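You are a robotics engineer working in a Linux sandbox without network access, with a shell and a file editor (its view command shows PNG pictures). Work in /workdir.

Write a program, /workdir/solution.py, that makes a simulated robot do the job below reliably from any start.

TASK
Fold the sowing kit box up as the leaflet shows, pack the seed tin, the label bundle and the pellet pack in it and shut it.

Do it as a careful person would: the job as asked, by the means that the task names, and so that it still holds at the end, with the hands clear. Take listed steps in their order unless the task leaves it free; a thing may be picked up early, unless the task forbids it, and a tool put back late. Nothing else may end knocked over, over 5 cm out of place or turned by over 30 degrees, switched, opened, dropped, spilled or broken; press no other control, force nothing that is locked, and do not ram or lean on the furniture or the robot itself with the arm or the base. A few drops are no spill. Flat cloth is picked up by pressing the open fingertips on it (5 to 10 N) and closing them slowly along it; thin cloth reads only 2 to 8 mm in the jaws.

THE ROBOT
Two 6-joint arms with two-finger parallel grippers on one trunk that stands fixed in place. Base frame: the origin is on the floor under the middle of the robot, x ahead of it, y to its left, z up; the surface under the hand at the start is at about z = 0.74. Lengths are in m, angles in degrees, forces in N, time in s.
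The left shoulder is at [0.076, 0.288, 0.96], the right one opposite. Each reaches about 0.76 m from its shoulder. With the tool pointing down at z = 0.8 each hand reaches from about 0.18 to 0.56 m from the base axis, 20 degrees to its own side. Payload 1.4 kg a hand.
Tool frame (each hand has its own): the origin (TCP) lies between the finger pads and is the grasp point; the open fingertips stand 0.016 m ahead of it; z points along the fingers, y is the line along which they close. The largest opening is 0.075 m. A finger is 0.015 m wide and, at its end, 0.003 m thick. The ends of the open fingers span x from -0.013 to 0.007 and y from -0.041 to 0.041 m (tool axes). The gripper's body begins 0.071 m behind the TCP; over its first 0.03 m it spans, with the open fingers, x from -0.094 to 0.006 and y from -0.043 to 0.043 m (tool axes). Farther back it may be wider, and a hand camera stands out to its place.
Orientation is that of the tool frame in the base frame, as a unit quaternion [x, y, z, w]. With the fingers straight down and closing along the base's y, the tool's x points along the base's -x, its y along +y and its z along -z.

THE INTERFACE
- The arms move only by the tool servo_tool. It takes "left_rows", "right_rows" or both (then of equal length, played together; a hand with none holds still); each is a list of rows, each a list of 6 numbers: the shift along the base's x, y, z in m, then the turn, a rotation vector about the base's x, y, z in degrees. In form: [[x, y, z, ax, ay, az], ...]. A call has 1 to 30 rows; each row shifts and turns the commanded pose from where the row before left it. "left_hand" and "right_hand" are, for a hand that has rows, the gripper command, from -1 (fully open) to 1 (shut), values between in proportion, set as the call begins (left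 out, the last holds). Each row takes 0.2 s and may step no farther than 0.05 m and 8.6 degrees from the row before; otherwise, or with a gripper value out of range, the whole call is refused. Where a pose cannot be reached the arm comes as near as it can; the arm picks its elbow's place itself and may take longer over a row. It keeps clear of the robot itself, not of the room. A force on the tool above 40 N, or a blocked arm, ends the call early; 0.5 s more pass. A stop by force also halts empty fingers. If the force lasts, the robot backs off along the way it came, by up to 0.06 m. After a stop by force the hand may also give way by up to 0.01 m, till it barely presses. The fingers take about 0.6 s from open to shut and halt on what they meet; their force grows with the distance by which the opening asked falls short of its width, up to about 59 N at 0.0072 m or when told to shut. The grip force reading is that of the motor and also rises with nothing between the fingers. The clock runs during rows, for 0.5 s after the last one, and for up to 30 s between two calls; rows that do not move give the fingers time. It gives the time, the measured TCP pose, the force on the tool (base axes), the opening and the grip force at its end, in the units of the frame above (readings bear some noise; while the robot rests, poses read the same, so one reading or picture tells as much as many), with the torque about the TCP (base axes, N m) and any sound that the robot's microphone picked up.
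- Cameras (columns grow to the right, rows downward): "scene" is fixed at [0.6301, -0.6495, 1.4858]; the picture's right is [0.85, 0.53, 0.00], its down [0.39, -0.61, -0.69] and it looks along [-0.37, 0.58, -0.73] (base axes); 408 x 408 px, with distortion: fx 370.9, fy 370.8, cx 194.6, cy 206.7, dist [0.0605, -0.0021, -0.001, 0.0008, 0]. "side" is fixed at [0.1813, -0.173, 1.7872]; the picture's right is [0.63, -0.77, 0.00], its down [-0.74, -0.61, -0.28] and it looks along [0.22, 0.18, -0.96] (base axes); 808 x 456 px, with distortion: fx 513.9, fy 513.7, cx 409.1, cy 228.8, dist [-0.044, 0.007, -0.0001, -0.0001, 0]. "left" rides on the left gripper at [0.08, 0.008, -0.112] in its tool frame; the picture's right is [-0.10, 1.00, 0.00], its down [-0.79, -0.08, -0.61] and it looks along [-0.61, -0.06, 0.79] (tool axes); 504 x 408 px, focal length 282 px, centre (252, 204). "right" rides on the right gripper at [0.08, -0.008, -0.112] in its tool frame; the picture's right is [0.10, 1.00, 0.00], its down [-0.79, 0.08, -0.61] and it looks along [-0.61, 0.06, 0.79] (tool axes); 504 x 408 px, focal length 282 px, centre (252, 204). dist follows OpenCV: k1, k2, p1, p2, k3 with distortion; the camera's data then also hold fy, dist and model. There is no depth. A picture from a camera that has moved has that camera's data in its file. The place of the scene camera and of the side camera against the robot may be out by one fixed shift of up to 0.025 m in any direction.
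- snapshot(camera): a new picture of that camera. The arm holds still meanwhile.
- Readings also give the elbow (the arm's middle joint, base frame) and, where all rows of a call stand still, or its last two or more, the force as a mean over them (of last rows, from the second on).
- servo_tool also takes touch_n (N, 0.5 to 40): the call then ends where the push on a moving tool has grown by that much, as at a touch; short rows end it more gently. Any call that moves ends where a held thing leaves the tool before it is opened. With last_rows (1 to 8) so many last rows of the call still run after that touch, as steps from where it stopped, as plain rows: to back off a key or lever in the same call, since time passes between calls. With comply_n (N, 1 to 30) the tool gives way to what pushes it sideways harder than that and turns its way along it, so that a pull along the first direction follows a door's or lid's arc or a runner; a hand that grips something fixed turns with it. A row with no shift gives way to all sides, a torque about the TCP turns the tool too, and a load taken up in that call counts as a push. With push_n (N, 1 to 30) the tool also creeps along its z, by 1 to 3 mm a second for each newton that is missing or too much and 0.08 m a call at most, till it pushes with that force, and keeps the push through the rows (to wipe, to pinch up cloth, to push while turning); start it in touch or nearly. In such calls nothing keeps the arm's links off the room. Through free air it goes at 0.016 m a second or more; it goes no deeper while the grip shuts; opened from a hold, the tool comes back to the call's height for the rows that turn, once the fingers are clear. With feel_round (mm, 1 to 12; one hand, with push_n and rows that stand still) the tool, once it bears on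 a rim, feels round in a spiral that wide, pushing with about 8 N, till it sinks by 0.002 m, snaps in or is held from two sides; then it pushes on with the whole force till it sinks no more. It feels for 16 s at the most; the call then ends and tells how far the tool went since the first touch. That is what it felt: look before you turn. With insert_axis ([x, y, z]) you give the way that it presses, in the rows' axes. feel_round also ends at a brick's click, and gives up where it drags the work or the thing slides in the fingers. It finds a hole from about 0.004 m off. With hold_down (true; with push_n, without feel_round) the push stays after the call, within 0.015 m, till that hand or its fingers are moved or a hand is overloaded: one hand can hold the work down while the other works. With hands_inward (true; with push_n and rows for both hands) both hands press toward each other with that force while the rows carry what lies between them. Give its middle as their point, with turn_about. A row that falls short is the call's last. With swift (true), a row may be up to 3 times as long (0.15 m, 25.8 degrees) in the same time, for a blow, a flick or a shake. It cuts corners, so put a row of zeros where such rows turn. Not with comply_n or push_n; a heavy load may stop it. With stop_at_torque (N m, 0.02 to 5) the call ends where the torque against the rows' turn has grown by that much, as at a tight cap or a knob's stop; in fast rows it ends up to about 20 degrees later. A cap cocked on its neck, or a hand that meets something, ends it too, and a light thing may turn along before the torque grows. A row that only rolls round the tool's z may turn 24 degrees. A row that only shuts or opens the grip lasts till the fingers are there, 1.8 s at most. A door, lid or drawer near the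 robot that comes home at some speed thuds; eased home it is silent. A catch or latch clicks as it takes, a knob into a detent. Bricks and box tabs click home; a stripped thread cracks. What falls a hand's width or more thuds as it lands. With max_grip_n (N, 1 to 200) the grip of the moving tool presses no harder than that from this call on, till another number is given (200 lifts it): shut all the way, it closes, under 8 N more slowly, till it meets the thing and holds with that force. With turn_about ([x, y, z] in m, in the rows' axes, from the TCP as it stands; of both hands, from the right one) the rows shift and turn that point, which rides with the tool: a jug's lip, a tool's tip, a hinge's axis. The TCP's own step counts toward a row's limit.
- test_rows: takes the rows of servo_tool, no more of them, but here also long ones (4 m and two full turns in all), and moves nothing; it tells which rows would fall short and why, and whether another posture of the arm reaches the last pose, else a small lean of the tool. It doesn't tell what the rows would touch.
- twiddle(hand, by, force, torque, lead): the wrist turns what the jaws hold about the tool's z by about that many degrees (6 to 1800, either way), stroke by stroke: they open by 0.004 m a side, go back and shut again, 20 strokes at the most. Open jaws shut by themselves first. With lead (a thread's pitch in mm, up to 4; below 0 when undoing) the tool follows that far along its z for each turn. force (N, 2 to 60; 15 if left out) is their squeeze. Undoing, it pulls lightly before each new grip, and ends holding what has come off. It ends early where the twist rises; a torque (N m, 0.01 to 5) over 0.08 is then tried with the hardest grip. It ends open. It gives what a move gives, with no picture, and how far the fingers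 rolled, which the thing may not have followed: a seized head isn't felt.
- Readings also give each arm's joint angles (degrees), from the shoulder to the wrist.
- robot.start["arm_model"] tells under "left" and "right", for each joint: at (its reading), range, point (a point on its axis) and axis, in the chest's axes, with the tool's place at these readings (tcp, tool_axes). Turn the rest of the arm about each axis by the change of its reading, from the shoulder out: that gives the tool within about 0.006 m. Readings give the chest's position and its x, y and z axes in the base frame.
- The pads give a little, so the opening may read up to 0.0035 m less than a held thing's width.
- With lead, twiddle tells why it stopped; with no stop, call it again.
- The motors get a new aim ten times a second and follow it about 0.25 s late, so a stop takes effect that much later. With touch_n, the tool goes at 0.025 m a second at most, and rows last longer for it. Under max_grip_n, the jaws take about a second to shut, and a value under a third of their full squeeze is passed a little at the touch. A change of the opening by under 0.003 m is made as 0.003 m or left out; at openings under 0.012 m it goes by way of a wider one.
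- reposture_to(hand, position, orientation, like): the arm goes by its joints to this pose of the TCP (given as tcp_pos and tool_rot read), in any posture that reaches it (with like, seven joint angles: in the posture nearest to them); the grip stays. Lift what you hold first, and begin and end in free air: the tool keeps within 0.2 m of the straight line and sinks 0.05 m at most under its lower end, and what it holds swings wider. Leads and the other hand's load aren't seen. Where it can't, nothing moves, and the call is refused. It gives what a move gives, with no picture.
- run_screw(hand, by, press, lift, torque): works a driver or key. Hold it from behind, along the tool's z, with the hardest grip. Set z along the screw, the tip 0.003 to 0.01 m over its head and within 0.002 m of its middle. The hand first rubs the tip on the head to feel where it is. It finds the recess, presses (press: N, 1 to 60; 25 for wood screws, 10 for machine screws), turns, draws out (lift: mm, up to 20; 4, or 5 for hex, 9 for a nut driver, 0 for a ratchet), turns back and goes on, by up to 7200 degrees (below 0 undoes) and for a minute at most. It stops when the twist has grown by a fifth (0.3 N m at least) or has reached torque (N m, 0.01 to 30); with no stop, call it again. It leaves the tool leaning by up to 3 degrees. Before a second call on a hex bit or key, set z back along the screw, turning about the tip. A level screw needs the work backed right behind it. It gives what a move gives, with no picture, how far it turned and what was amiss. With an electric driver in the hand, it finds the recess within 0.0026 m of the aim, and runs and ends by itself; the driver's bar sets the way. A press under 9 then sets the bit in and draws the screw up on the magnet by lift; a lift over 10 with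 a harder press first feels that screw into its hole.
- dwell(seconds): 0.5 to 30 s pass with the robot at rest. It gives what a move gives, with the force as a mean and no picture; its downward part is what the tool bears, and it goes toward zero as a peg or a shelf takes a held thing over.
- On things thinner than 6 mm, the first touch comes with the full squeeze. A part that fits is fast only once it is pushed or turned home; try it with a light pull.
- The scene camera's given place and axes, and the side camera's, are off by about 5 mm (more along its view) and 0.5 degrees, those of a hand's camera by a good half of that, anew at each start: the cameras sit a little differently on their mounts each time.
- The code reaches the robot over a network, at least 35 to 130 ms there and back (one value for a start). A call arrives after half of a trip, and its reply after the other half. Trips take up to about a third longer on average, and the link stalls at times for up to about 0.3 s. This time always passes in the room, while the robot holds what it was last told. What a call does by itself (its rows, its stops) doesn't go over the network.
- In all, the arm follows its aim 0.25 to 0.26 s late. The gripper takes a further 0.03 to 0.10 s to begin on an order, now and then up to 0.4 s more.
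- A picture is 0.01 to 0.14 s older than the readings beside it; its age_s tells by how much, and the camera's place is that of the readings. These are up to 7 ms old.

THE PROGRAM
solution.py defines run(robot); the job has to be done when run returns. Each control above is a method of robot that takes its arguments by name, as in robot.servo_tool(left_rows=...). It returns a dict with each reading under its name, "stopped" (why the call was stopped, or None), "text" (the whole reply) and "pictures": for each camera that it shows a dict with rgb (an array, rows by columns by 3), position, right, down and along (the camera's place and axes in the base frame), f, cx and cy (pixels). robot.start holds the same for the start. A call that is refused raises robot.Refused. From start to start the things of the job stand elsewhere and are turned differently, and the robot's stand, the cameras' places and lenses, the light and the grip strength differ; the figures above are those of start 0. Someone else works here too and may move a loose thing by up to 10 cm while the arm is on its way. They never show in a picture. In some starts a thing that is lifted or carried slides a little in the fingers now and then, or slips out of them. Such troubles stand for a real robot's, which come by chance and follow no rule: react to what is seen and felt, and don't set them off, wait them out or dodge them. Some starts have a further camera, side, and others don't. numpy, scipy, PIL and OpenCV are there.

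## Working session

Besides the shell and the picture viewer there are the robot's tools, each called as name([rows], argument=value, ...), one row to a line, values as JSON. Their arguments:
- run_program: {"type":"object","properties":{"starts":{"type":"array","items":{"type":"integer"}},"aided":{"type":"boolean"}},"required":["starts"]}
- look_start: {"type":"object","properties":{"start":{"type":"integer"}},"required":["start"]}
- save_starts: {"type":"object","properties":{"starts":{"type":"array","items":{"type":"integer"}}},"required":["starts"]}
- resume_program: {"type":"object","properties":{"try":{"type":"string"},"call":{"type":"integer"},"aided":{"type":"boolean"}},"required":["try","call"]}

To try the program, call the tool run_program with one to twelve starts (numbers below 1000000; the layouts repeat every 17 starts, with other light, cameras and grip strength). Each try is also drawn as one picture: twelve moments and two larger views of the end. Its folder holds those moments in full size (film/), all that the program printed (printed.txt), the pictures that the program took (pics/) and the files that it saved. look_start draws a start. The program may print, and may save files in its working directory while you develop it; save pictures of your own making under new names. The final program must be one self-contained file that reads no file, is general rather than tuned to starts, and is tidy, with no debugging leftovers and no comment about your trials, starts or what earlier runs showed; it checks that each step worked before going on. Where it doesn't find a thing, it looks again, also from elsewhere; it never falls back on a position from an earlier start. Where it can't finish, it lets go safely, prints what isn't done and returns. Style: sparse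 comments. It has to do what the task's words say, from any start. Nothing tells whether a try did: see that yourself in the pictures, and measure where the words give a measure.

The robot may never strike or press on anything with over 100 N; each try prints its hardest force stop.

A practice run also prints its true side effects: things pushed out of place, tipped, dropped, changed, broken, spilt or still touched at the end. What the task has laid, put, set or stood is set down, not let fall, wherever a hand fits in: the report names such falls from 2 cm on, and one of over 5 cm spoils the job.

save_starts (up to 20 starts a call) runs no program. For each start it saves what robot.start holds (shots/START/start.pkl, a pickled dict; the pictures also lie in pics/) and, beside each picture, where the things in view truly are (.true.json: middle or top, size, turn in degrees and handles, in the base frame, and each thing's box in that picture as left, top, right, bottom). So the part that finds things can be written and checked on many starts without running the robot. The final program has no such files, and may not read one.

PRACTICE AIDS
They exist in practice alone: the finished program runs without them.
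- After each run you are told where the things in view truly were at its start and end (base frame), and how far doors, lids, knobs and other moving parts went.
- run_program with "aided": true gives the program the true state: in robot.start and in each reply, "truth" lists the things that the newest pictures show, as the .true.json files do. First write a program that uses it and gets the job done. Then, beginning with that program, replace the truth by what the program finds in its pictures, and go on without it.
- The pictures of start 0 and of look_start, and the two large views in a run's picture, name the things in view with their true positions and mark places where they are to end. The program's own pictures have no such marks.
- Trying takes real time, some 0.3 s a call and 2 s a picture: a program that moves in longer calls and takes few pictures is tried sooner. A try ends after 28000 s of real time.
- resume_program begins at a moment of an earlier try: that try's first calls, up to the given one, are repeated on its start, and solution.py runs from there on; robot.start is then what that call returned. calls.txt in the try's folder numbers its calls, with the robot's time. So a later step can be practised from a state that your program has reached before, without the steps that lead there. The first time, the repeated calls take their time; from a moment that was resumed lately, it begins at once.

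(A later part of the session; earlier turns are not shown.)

```bash
cd /workdir && ./oe | cut -c1-190 | grep -E "^[^#]|[A-Z]=|stopped|out of|box" | tail -70; ls runs/056_start0; cat dev/t11.py dev/shim.py
```

```text
== box 367 -57 -0.1 FW=89 WT=86 IW=93 BW=34 L=24 LF=60 LS=89 LFE=90 LBE=84 LLW=101 RS=89 RFE=90 RBE=84 RLW=99
shut 39.1 left 1 0 right [-0.00 -0.79 0.62] [-1.00 0.00 -0.00]
#736 L[-5 148 38] w48 f[-1 -1 0] R[-3 -79 38] w0 f[0 0 0] BW=36 L=27 box 367 -56 0.9 | err 0 1 [6 5 1] slid [-1 2 0] ff [0 -1 0.0] felt [-1.8 1.2 -0.9]
#737 L[-5 147 48] w48 f[-1 -1 1] R[6 -81 35] w0 f[3 0 -1]  box 368 -57 0.0 tilt2 | err 5 3 [12 -8 1] slid [8 -1 0] ff [0 -1.5 0.0] felt [-1.9 2.1 -0.4]
#738 L[-7 134 56] w48 f[2 0 -2] R[3 -82 34] w0 f[1 1 0] BW=47 L=28 LBE=86 RBE=86 box 380 -59 -3.8 tilt2 | err 7 7 [-4 -1 -3] slid [11 -4 0] ff [0 -1.8 0.0] felt [-2.3 1.7 -1.1]
#739 L[-6 120 57] w48 f[1 -1 0] R[4 -81 33] w0 f[0 0 0] BW=56 L=33 LBE=87 RBE=87 box 380 -61 -2.9 | err 11 12 [1 3 1] slid [13 -5 0] ff [0 -2.2 0.0] felt [-1.3 1 -0.9]
#740 L[1 105 63] w48 f[0 -1 1] R[-3 -80 34] w0 f[-1 1 0] BW=64 L=36 LBE=88 RBE=88 box 379 -61 -1.9 | err 16 17 [-9 4 -1] slid [7 -4 0] ff [0 -2.8 0.0] felt [-1.7 1.5 -1.2]
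#741 L[-9 95 64] w48 f[-1 -1 0] R[-1 -80 34] w0 f[1 0 0] BW=71 L=39 box 379 -62 -1.2 | err 21 21 [5 -1 0] slid [10 -5 0] ff [0 -3.3 -0.4] felt [-1.8 1.3 -1.8]
#742 L[-8 80 64] w48 f[2 -2 0] R[-3 -80 34] w0 f[0 1 -1] BW=79 L=42 LBE=89 RBE=89 box 383 -62 -2.0 | err 25 26 [0 2 -2] slid [10 -5 0] ff [0 -3.7 -0.8] felt [-1.3 0 -2.2]
#743 L[-7 66 59] w48 f[1 -1 -2] R[-6 -79 34] w0 f[0 1 0] BW=88 L=45 | err 30 31 [-3 2 -1] slid [8 -4 0] ff [0 -4.3 -1.2] felt [-1.1 -0.2 -2.8]
#744 L[-7 61 54] w48 f[-2 -1 -1] R[-7 -79 34] w0 f[0 1 1] BW=90 L=59 LBE=90 RBE=90 | err 39 38 [-4 0 -2] slid [6 -3 0] ff [0 -4.5 -1.9] felt [-1.9 1 -2.5]
#745 L[-7 60 53] w48 f[-1 -2 -2] R[-3 -79 33] w0 f[1 1 1] L=62 box 380 -62 -0.9 | err 40 39 [3 0 -2] slid [9 -4 0] ff [0 -4.5 -2.0] felt [-1.9 1.2 -2.4]
#746 L[-7 61 51] w48 f[0 0 -3] R[-11 -79 33] w0 f[2 2 0] L=63
== box 380 -62 -0.9 FW=89 WT=86 IW=93 BW=90 L=63 LF=60 LS=89 LFE=90 LBE=90 LLW=101 RS=89 RFE=90 RBE=90 RLW=99
== box 380 -62 -0.9 FW=89 WT=86 IW=93 BW=90 L=63 LF=60 LS=89 LFE=90 LBE=90 LLW=101 RS=89 RFE=90 RBE=90 RLW=99
#752 L[-6 63 50] w48 f[1 0 -3] R[-6 -67 97] w0 f[0 1 -1] L=66 LF=61 | err 7 8 [3 2 3] slid [10 -2 0] ff [0 1.6 -2.0] felt [-0.2 0.6 -0.8]
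#753 L[-8 63 49] w48 f[-1 -2 -2] R[-5 -59 88] w0 f[1 3 -2] BW=87 L=70 LF=86 LBE=89 RBE=89 | err 16 17 [1 -1 1] slid [8 -1 0] ff [0 4.1 -2.6] felt [0.1 2.9 -1.2]
#754 L[-8 63 49] w48 f[1 -5 -4] R[-2 -52 85] w0 f[1 5 0] BW=85 L=73 LF=108 box 380 -62 -0.7 | err 25 24 [-2 -3 -4] slid [8 -1 0] ff [0 6.6 -1.8] felt [-0.8 4.4 -0.9]
#755 L[-8 62 51] w48 f[1 -4 -2] R[-7 -52 76] w0 f[0 3 -2] BW=86 L=69 LF=112 box 381 -63 -0.2 | err 29 27 [1 -6 -2] slid [8 -3 0] ff [0 6.7 -1.4] felt [-0.7 2.9 -0.2]
#756 L[-8 63 51] w48 f[0 -3 -2] R[-9 -54 71] w0 f[1 2 -1] LF=110 | err 32 30 [3 -4 -3] slid [8 -3 0] ff [0 6.7 -1.2] felt [-0.3 0.7 0.7]
#757 L[-8 63 50] w48 f[-1 0 -3] R[-6 -56 67] w0 f[0 1 0] BW=85 L=70 LF=107 | err 35 33 [1 -2 -4] slid [8 -2 0] ff [0 6.8 -0.9] felt [-0.4 0.7 0.3]
#758 L[-8 64 50] w48 f[0 -1 -2] R[-5 -57 59] w0 f[1 1 -1] LF=96 | err 38 37 [0 -2 -2] slid [8 -2 0] ff [0 6.8 -0.6] felt [-0.2 0.7 0.2]
#759 L[-8 63 50] w48 f[0 -1 -2] R[-5 -57 56] w0 f[-1 2 0] LF=88 | err 40 39 [0 -2 -2] slid [8 -2 0] ff [0 6.8 -0.5] felt [-0.6 -0.1 0.2]
#760 L[-8 64 50] w48 f[0 0 -2] R[-5 -58 54] w0 f[1 1 1] LF=81 | err 40 40 [0 -1 -1] slid [8 -2 0] ff [0 6.8 -0.5] felt [-0.6 -0.5 0.4]
== box 381 -63 -0.2 FW=89 WT=86 IW=93 BW=85 L=70 LF=81 LS=89 LFE=90 LBE=89 LLW=101 RS=89 RFE=90 RBE=89 RLW=99
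#762 L[-7 63 52] w48 f[-1 0 -4] R[-8 -87 100] w0 f[1 1 0] BW=88 L=63 LF=45 box 380 -63 -0.1
== box 380 -63 -0.1 FW=89 WT=86 IW=93 BW=88 L=63 LF=45 LS=89 LFE=90 LBE=89 LLW=101 RS=89 RFE=90 RBE=89 RLW=99
#764 L[-8 62 53] w48 f[0 -4 -7] BW=90 L=61 LF=44 LBE=90 RBE=90
#765 L[-9 64 55] w48 f[0 -5 -12] L=64 LF=37 box 381 -64 0.0
#766 L[-9 64 52] w48 f[1 -4 -11] L=77 LF=-7
#767 L[-9 61 47] w47 f[0 -5 -17] BW=91 L=88 LF=-9
== box 381 -64 0.1 FW=89 WT=86 IW=93 BW=91 L=88 LF=-9 LS=89 LFE=90 LBE=90 LLW=101 RS=89 RFE=90 RBE=90 RLW=99
#769 L[-11 77 113] w48 f[0 0 1] BW=86 L=77 LF=6 LBE=89 RBE=89 box 376 -66 -0.1
#770 L[-16 448 240] w48 f[-1 0 0] L=76 LF=8 box 376 -65 -0.1
#771 R[-13 -314 243] w0 f[0 -1 0] BW=47 L=45 box 376 -66 0.1
== box 376 -66 0.1 FW=89 WT=86 IW=93 BW=47 L=45 LF=8 LS=89 LFE=90 LBE=89 LLW=101 RS=89 RFE=90 RBE=89 RLW=99
== box 376 -66 0.1 FW=89 WT=86 IW=93 BW=47 L=45 LF=8 LS=89 LFE=90 LBE=89 LLW=101 RS=89 RFE=90 RBE=89 RLW=99
a.png
calls.txt
film
film.png
log.pkl
out.txt
pics
printed.txt
s0.png
s1.png
s2.png
s3.png
s4.png
solution.py
states.pkl
def run(robot):
    spy,job=aided_job(robot)
    for i,_ in enumerate(job.shut_lid()):
        spy.photo('scene',f's{i}');spy.summary()
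    job.box=job.box.but(back_wall=90,lid=90,lid_flap=90)
    job.park('left');job.park('right');job.see()
    spy.photo('scene','a');spy.summary()


import pickle
from PIL import Image
np.set_printoptions(precision=4, suppress=True, linewidth=170)
OFF0 = {'left': np.array([-0.6, -0.09, 0.01, -0.27, 2.12, -2.8]), 'right': np.array([0.29, 0.12, 0.14, 0.64, -1.96, -2.59])}
_f = None
MOCK = globals().get('MOCK', False)
STATE = pickle.loads(STATE_BYTES) if STATE_BYTES else None
def say(*a):
    global _f
    if _f is None: _f = open('out.txt', 'w')
    print(*a, file=_f, flush=True)
def fmt(v, n=1): return '[' + ' '.join(f'{x:.{n}f}' for x in v) + ']'
SHORT = {n: ''.join(w[0] for w in n.split()).upper() for n in PANELS}
class Spy:
    def __init__(s, robot):
        s.robot = robot; s.start = robot.start; s.Refused = robot.Refused; s.n = 0; s.truth = {}; s.job = None; s.log = []; s.last = robot.start; s.verbose = True; s.note(robot.start); s.prev = ''
        s.aim = {h: (np.array(s.start[h + '_tcp_pos']), Rot.from_quat(s.start[h + '_tool_rot']).as_matrix()) for h in HANDS}; s.states = {}
        if STATE: s.n = STATE['n']; s.aim = dict(STATE['aim']); s.truth = {**STATE['truth'], **s.truth}
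    def keep(s):
        if MOCK: return
        j = s.job
        s.states[s.n] = dict(n=s.n, aim=dict(s.aim), truth=dict(s.truth), holder=j and j.holder, held_at=getattr(j, 'held_at', None), reading={k: v for k, v in s.last.items() if k not in ('pictures', 'text', 'truth')}, offset=j and j.arms.offset)
        pickle.dump(s.states, open('states.pkl', 'wb'))
    def note(s, r):
        t = r.get('truth')
        if t: s.fresh = {x['name'].replace('sowing kit box ', ''): x for x in t}; s.truth.update(s.fresh)
    def box(s):
        b = s.truth['sowing kit box']; c = b['centre']
        A = [(PANELS[k][1][:2], np.array(s.fresh[k]['pivot'][:2]) - c[:2]) for k in ('left side', 'right side', 'back wall', 'front wall') if k in s.fresh]
        y2 = np.degrees(np.arctan2(sum(a[0] * b[1] - a[1] * b[0] for a, b in A), sum(a @ b for a, b in A))) if A else b['yaw']
        return Box(c[0], c[1], b['yaw'] + 0.5 * np.clip(wrap(y2 - b['yaw']), -1, 1), {n: s.truth[n]['now'] if n in s.truth and n != 'base' else 0.0 for n in PANELS})
    def state(s):
        if 'sowing kit box' not in s.truth: return ''
        b = s.box(); t = s.truth['sowing kit box']['tilt']
        return f'box {b.x*1e3:.0f} {b.y*1e3:.0f} {b.yaw:.1f}' + (f' tilt{t}' if t else ''), {SHORT[n]: round(a) for n, a in b.angles.items()}
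    def servo_tool(s, **k):
        r = s.robot.servo_tool(**k); s.n += 1; s.note(r); s.last = r
        for h in HANDS:
            if True:
                p, R = s.aim[h]
                for row in k.get(h + '_rows', []): p = p + row[:3]; R = Rot.from_rotvec(row[3:], degrees=True).as_matrix() @ R
                s.aim[h] = (np.array(r[h + '_tcp_pos']), Rot.from_quat(r[h + '_tool_rot']).as_matrix()) if r['stopped'] else (p, R)
        s.keep()
        odd = [f'{k}: {str(v)[:90]}' for k, v in r.items() if k not in s.start and 'joints allow' not in k and 'mean force' not in k and 'so far' not in k]
        if s.verbose or odd:
            o = f'#{s.n}'; st = s.state()
            for h in HANDS:
                if h + '_rows' in k and s.job:
                    a = s.job.arms; a.reading = r; b = s.box() if st else s.job.box
                    o += f" {h[0].upper()}{fmt(b.local(a.point(h, NOSE)) * 1e3, 0) if b else ''} w{r[h + '_width'] * 1e3:.0f} f{fmt(-np.array(r[h + '_force']) @ (b.axes if b else np.eye(3)), 0)}"
            if st:
                if s.prev:
                    o += ' ' + ' '.join(f'{n}={a}' for n, a in st[1].items() if a != s.prev[1][n]) + (' ' + st[0] if st[0] != s.prev[0] else '')
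                s.prev = st
            if any('would meet' in x for x in odd):
                a = s.job.arms; P = {}
                for h in HANDS:
                    p, R = a.aim[h]
                    for row in k.get(h + '_rows', []): p = p + row[:3]; R = Rot.from_rotvec(row[3:], degrees=True).as_matrix() @ R
                    P[h] = arm_spheres(h, ik(h, p, R)[0], a.width(h))
                odd.append(f'GAP {sphere_gap(*P.values()):.3f} trunk {min(trunk_gap(x) for x in P.values()):.3f}')
            say(o, *odd)
        return r
    def reposture_to(s, hand, position, orientation):
        r = s.robot.reposture_to(hand=hand, position=position, orientation=orientation); s.n += 1; s.note(r); s.last = r
        s.aim[hand] = np.array(position), Rot.from_quat(orientation).as_matrix(); s.keep()
        say(f'#{s.n} reposture', hand, fmt((np.array(r[hand + '_tcp_pos']) - position) * 1e3), r['stopped']); return r
    def snapshot(s, camera):
        r = s.robot.snapshot(camera=camera); s.n += 1; s.note(r); s.keep(); return r
    def photo(s, camera, name):
        r = s.snapshot(camera); Image.fromarray(r['pictures'][camera]['rgb']).save(name + '.png')
        s.log.append((camera, name, {k: v for k, v in {**s.last, **r}.items() if k != 'text'})); pickle.dump(s.log, open('log.pkl', 'wb'))
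    def __getattr__(s, k): return getattr(s.robot, k)
    def summary(s):
        st = s.state(); say('==', st[0], ' '.join(f'{n}={a}' for n, a in st[1].items() if a))
def aided_job(robot, **known):
    spy = Spy(robot)
    for n in PANELS:
        k = SHORT[n]
        if k in known and n not in spy.truth: spy.truth[n] = {'now': known[k]}
    spy = spy; job = Job(spy); spy.job = job; job.arms.offset = {h: OFF0[h].copy() for h in HANDS}
    def see():
        if MOCK and job.box: return
        spy.snapshot('side'); job.box = spy.box(); spy.summary()
    job.leaflet = Leaflet(vec(0.616, -0.056, TABLE), vec(0.530, 0.362, TABLE))
    def look(names=()):
        if MOCK:
            for n in names: job.box.angles[n] = job.box.angles[n] * 3 + 5 if job.box.angles[n] < 25 else 90
            return
        spy.snapshot('side'); b = spy.box(); job.box.angles.update({n: b.angles[n] for n in names}); spy.summary()
    job.look = look
    if STATE: job.arms.aim = dict(STATE['aim']); job.holder = STATE['holder']; job.held_at = STATE['held_at']
    job.see = see; see()
    return spy, job
```

```bash
cd /workdir && cat src/b_box.py src/c_arms.py src/e_job.py
```

```text
CARD = 0.003
CREASE = 1.75
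LEAFLET_LEAN = 20.0
LEAFLET_HEIGHT = 0.28


def mirrored(half):
    return half + [(-x, y) for x, y in half[::-1]]


def blank_panels():
    """Name -> (parent, middle of the crease, outward direction, outline) of the flat blank."""
    panels = {
        'base': (None, (0, 0), (0, 1), mirrored([(81.5, -76.6), (81.5, 76.5)])),
        'front wall': ('base', (0, -76.6), (0, -1), mirrored([(82.5, -124.7), (82.5, -76.6)])),
        'wall top': ('front wall', (0, -124.7), (0, -1), mirrored([(79.5, -131.5), (79.5, -124.7)])),
        'inner wall': ('wall top', (0, -131.5), (0, -1), mirrored([(76.5, -177.8), (79, -131.5)])),
        'back wall': ('base', (0, 76.5), (0, 1), mirrored([(81.5, 76.5), (81.5, 124.3)])),
        'lid': ('back wall', (0, 124.3), (0, 1), mirrored([(77, 124.3), (77, 267.6)])),
        'lid flap': ('lid', (0, 267.6), (0, 1), mirrored([(73, 267.6), (61, 310.1)])),
    }
    right = {
        'side': ('base', (81.5, 0), (1, 0), [(81.5, -73.3), (130.3, -73.3), (130.3, 73.3), (81.5, 73.3)]),
        'front ear': ('side', (106.8, -73.3), (0, -1),
                      [(85, -133.2), (118, -133.2), (128.5, -115), (128.5, -73.3), (85, -73.3)]),
        'back ear': ('side', (106.8, 73.3), (0, 1), [(85, 73.3), (128.5, 73.3), (128.5, 110), (118, 130), (85, 130)]),
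        'lid wing': ('lid', (77, 198), (1, 0), [(77, 132), (86, 134.5), (95, 141), (104, 151), (112, 163),
                                                (117.7, 176), (117.7, 247), (77, 262.5)]),
    }
    for word, s in (('left', -1), ('right', 1)):
        for name, (parent, crease, out, outline) in right.items():
            panels[f'{word} {name}'] = (f'{word} side' if parent == 'side' else parent, (s * crease[0], crease[1]),
                                        (s * out[0], out[1]), [(s * x, y) for x, y in outline[::s]])
    return {name: (parent, vec(*crease, CARD * 500) / 1000, vec(*out, 0), np.array(outline) / 1000)
            for name, (parent, crease, out, outline) in panels.items()}


PANELS = blank_panels()


class Box:
    """Where the box stands and how far each crease is folded."""

    def __init__(self, x, y, yaw, angles=None):
        self.x, self.y, self.yaw = x, y, yaw
        self.angles = dict.fromkeys(PANELS, 0.0) if angles is None else dict(angles)

    def but(self, **angles):
        return Box(self.x, self.y, self.yaw, {**self.angles, **{k.replace('_', ' '): v for k, v in angles.items()}})

    def bent(self, angles):
        return Box(self.x, self.y, self.yaw, {**self.angles, **angles})

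    @property
    def axes(self):
        return rot(EZ, self.yaw)

    def world(self, p):
        return np.asarray(p, float) @ self.axes.T + (self.x, self.y, TABLE)

    def local(self, p):
        return (np.asarray(p, float) - (self.x, self.y, TABLE)) @ self.axes

    def frames(self):
        """Name -> (R, t) that take points of the flat blank to where that panel has them."""
        frames = {}
        for name, (parent, crease, out, _) in PANELS.items():
            if parent is None:
                frames[name] = self.axes, vec(self.x, self.y, TABLE)
            else:
                R, t = frames[parent]
                fold = rot(np.cross(out, EZ), self.angles[name])
                frames[name] = R @ fold, t + R @ (crease - fold @ crease)
        return frames

    def gap(self, points, skip=()):
        """The least distance to the card from each set of points (..., n, 3)."""
        least = np.full(points.shape[:-2], np.inf)
        for name, (R, t) in self.frames().items():
            if name not in skip:
                outline = PANELS[name][3]
                low, high = np.r_[outline.min(0), 0], np.r_[outline.max(0), CARD]
                p = (points - t) @ R
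                d = np.maximum(np.maximum(low - p, p - high), 0)
                least = np.minimum(least, np.sqrt((d * d).sum(-1).min(-1)))
        return least

    def flat(self):
        """The panels that lie on the table."""
        return [n for n, (R, t) in self.frames().items() if R[2, 2] > 0.97 and (R @ PANELS[n][1] + t)[2] < TABLE + 0.01]

    def hinge(self, name):
        """A point on a crease and the axis about which it folds."""
        _, crease, out, _ = PANELS[name]
        R, t = self.frames()[name]
        return R @ crease + t, R @ np.cross(out, EZ)

    def spring(self, name, angle):
        """The moment that holds a crease at an angle, from where it rests now."""
        _, crease, out, outline = PANELS[name]
        edge = outline[np.abs((outline - crease[:2]) @ out[:2]) < 0.001]
        strain = min(angle - self.angles[name], 17.5 + 0.3 * max(angle, 25))
        return CREASE * np.ptp(edge, axis=0).max() * np.radians(strain + 6)


def rest_after(angle):
    return float(np.clip(0.62 * (angle - 18), 0, 95))


def reach_of(name):
    _, crease, out, outline = PANELS[name]
    return ((outline - crease[:2]) @ out[:2]).max()


class Leaflet:
    """The leaflet's stand, as a board that leans back from the line between its two front feet."""

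    def __init__(self, right, left):
        self.middle, self.half = (right + left) / 2, np.linalg.norm(left - right) / 2
        along = unit(left - right)
        self.axes = np.c_[np.cross(along, EZ), along, EZ]

    def gap(self, spheres):
        x, y, z = np.moveaxis((spheres[..., :3] - self.middle) @ self.axes, -1, 0)
        out = np.stack([z * sind(LEAFLET_LEAN) - x * cosd(LEAFLET_LEAN), np.abs(y) - self.half, z - LEAFLET_HEIGHT], -1)
        return (np.linalg.norm(np.maximum(out, 0), axis=-1) + np.minimum(out.max(-1), 0) - spheres[..., 3]).min(-1)


class Trouble(Exception):
    pass


class Arms:
    """Both arms, moved along paths of true joint angles."""

    def __init__(self, robot):
        self.robot = robot
        self.reading = robot.start
        self.offset = {h: np.zeros(6) for h in HANDS}
        self.aim = {h: self.read(h) for h in HANDS}
        self.adrift = dict.fromkeys(HANDS, 0)
        self.fleeing = False

    def read(self, hand):
        return vec(*self.reading[hand + '_tcp_pos']), Rot.from_quat(self.reading[hand + '_tool_rot']).as_matrix()

    def width(self, hand):
        return self.reading[hand + '_width']

    def joints(self, hand):
        return ik(hand, *self.read(hand))[0] + self.offset[hand]

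    def aimed(self, hand):
        return ik(hand, *self.aim[hand])[0] + self.offset[hand]

    def pose(self, hand):
        return fk(hand, self.joints(hand))

    def point(self, hand, point):
        p, R = self.pose(hand)
        return p + R @ point

    def spheres(self, hand):
        return arm_spheres(hand, self.joints(hand), self.width(hand))

    def force(self, hand, point):
        """The force that the hand puts on what it touches, from how far the joints give."""
        q = self.joints(hand)
        weight = 1 / vec(0.5, 0.5, 0.5, 0.07, 0.07, 0.07)
        torque = STIFFNESS * np.radians(self.aimed(hand) - q)
        return np.linalg.lstsq(jacobian(hand, q, point).T * weight[:, None], weight * torque, rcond=None)[0]

    def run(self, paths, widths=None, step=0.03, turn=6.0, carry=False, **options):
        """Plays the paths together. Card that slips from between the fingers is no reason to stop."""
        at = dict(self.aim)
        rows, knots = {h: [] for h in paths}, []
        for i in range(max(len(path) for path in paths.values())):
            moves = {}
            for h, path in paths.items():
                p, R = fk(h, path[min(i, len(path) - 1)] - self.offset[h])
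                moves[h] = np.r_[p - at[h][0], rotvec(R @ at[h][1].T)]
                at[h] = p, R
            size = max(max(np.linalg.norm(m[:3]) / step, np.linalg.norm(m[3:]) / turn) for m in moves.values())
            n = max(int(np.ceil(size - 1e-6)), 1)
            knots += [i] * n
            for h, m in moves.items():
                rows[h] += [(m / n).tolist()] * n
        grips = {h + '_hand': float(np.clip(1 - 2 * w / WIDE, -1, 1)) for h, w in (widths or {}).items()}
        for first in range(0, len(knots), 30):
            self.reading = self.robot.servo_tool(**{h + '_rows': r[first:first + 30] for h, r in rows.items()}, **grips, **options)
            stop = self.reading['stopped']
            if stop:
                done = knots[first + int((re.findall(r'row (\d+)', stop) or [1])[0]) - 1]
                rest = {h: paths[h][min(done, len(paths[h]) - 1):] if h in paths else [self.aimed(h)] for h in HANDS}
                self.aim, self.adrift = {h: self.read(h) for h in HANDS}, dict.fromkeys(HANDS, 0)
                if carry or 'left the tool' not in stop:
                    raise Trouble(stop)
                return self.run(rest, widths, step, turn, **options)
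            for h in paths:
                short = ''.join(str(v) for k, v in self.reading.items() if k.startswith(h + ' hand out'))
                self.adrift[h] += sum(float(m) + float(d) / 500 for m, d in re.findall(r'by ([\d.]+) m and ([\d.]+) deg', short))
        self.aim = at
        if max(self.adrift[h] for h in paths) > 0.015 and not self.fleeing:
            raise Trouble('an arm fell short of its way')

    def rehome(self, hand, q):
        """Goes to a posture by an absolute order, after which the aim is known exactly again."""
        p, R = fk(hand, q - self.offset[hand])
        self.reading = self.robot.reposture_to(hand=hand, position=p.tolist(), orientation=Rot.from_matrix(R).as_quat().tolist())
        self.aim[hand], self.adrift[hand] = self.read(hand) if self.reading['stopped'] else (p, R), 0

    def move(self, hand, path, width=None, **options):
        self.run({hand: np.atleast_2d(path)}, None if width is None else {hand: width}, **options)

    def jaws(self, hand, width, force=200, wait=4):
        """Opens or shuts the jaws where the hand is and waits till they rest."""
        self.move(hand, [self.aimed(hand)] * wait, width, max_grip_n=force)
        for _ in range(5):
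            before = self.width(hand)
            self.move(hand, [self.aimed(hand)])
            if abs(self.width(hand) - before) < 0.0007:
                break
        return self.width(hand)

    def settle(self, hand, where, R, point, tolerance=0.0012):
        """Brings a point of the tool to a place in free air and returns the aim's lead."""
        lead = np.zeros(3)
        for _ in range(5):
            self.move(hand, solve(hand, where + lead, R, point), step=0.015)
            error = where - self.point(hand, point)
            if np.linalg.norm(error * (1, 1, 0.4)) < tolerance:
                break
            lead += 0.6 * error
        return lead


def solve(hand, where, R, point, force=None):
    """Joint angles that put a point of the tool somewhere, and press there with a force."""
    q = ik(hand, where - R @ point, R)[0]
    if force is not None:
        force = np.broadcast_to(force, q.shape[:-1] + (3,))
        flat = q.reshape(-1, 6)
        torque = [jacobian(hand, a, point).T @ f for a, f in zip(flat, force.reshape(-1, 3))]
        q = q + np.degrees(np.array(torque) / STIFFNESS).reshape(q.shape)
    return q


def most_press(hand, q, point):
    """The hardest push down that keeps the aim near enough to the tool for the arm not to count as blocked."""
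    J = jacobian(hand, q, point)
    return 0.085 / np.linalg.norm(J @ (J[2] / STIFFNESS))


def pressing(hand, where, R, point, press, push=0):
    press = min(press, most_press(hand, solve(hand, where, R, point), point))
    return solve(hand, where, R, point, push - press * EZ)


PARK = {'left': vec(15, 0, 100, 60, 0, 0), 'right': vec(-15, 0, 100, 60, 0, 0)}
FRONT = ['front wall', 'wall top', 'inner wall']
NOSE = vec(0.0015, 0, TIP)
CORNERS = np.array([NOSE + (x, y, 0) for x in (-0.0055, 0.0055) for y in (-0.003, 0.003)])


def astride(out, roll, lean, flip):
    """Tool axes with the jaws across a crease: rolled about it and leant along it."""
    along = np.cross(out, EZ)
    z = -EZ * cosd(lean) + along * sind(lean)
    return rot(along, roll) @ np.c_[np.cross(flip * out, z), flip * out, z]


def grid(*values):
    return np.array(list(itertools.product(*values)), float).T


def leaning(azimuth, tilt, spin):
    """Tool axes with the fingers down and the hand leant toward an azimuth."""
    return rot(EZ, azimuth) @ rot(EY, tilt) @ rot(EZ, spin - azimuth) @ DOWN


def low_corner(R):
    return 0.0015 + np.clip(-R[2, 0] * 0.05, -0.0055, 0.0055)


def moved(hand, q, shift):
    """Joint angles with the tool shifted, or raised at the shoulder where that is out of reach."""
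    p, R = fk(hand, q)
    there, margin = ik(hand, p + shift, R)
    return there if margin > 1 else np.clip(q + vec(0, -150, 0, 0, 0, 0) * shift[2], *LIMITS.T)


def worth(room):
    """The first millimetres of room count most, and with none it cannot be done."""
    return np.where(room > 0, 20 * np.tanh(np.maximum(room, 0) / 9), -np.inf)


class Job:
    def __init__(self, robot):
        self.arms = Arms(robot)
        self.box = None
        self.holder = None
        self.leaflet = None

    def rooms(self, hand, q, width, box=None, skip=(), tip=0.012):
        """How much room each posture leaves to the trunk, the table and the card, in steps of 2 mm."""
        p, R = fk(hand, q)
        spheres = arm_spheres(hand, q, width)
        gap = np.minimum(trunk_gap(spheres), (spheres[..., 18:, 2] - spheres[..., 18:, 3]).min(-1) - TABLE)
        shape = hand_points(hand, width)
        shape = shape[shape[:, 2] < TIP - tip]
        points = p[..., None, :] + shape @ np.swapaxes(R, -1, -2)
        gap = np.minimum(gap, ((points[..., 2] - TABLE) / np.clip((TIP - shape[:, 2]) / 0.1, 0.12, 1)).min(-1))
        gap = np.minimum(gap, self.leaflet.gap(spheres))
        if box is not None:
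            gap = np.minimum(gap, 3 * (box.gap(points, skip) - 0.002))
        return gap * 500

    def room(self, hand, q, width, box=None, skip=(), other=None, tip=0.012):
        other = self.arms.spheres(OTHER[hand]) if other is None else other
        if np.ndim(width):
            return min(self.room(hand, a, w, box, skip, other, tip) for a, w in zip(q, width))
        return min(self.rooms(hand, q, width, box, skip, tip).min(), 500 * sphere_gap(arm_spheres(hand, q, width), other).min())

    def choose(self, options, what):
        """The option with most room. Each is (cost, hand, joints, margin, keywords for room, result)."""
        best, result = -np.inf, None
        for cost, hand, q, margin, keywords, value in sorted(options, key=lambda o: o[0] - min(o[3], 20)):
            if min(margin, 20) - cost <= best or margin < 2:
                continue
            room = min(margin, 20, self.room(hand, q, **keywords))
            if room > 0 and room - cost > best:
                best, result = room - cost, value
        if result is None:
            raise Trouble(f'no way to reach {what}')
        return result

    def travel(self, hand, goal, width=None):
        """Through free air to the joint angles of the goal."""
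        arms = self.arms
        start = arms.aimed(hand)
        opening = max(arms.width(hand), width or 0)

        aside = 0.07 * SIDE[hand] * EY
        vias = [[], [PARK[hand]]] + [[moved(hand, goal, aside + (x, 0, 0.03))] for x in (0, -0.05, 0.05)]
        best = None
        for height, via in itertools.product((0, 0.04, 0.08, 0.14), vias):
            knots = [start, moved(hand, start, height * EZ), *via, moved(hand, goal, height * EZ), goal]
            path = np.vstack([np.linspace(a, b, int(np.abs(b - a).max() / 5) + 2)[1:] for a, b in zip(knots, knots[1:])])
            room = min(self.room(hand, path, opening, self.box, tip=-0.1), 12)
            if best is None or room - 0.03 * len(path) > best[0]:
                best = room - 0.03 * len(path), path, room
            if room == 12:
                break
        ends = self.room(hand, vec(start, goal), opening, self.box, tip=-0.1)
        if best[2] < min(ends, 0) - 1:
            raise Trouble(f'no free way for the {hand} hand')
        arms.move(hand, best[1], width, step=0.045, turn=8, max_grip_n=200)

    def park(self, hand):
        if np.abs(self.arms.aimed(hand) - PARK[hand]).max() > 3:
            self.travel(hand, PARK[hand])
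        if self.arms.adrift[hand]:
            self.arms.rehome(hand, PARK[hand])
```

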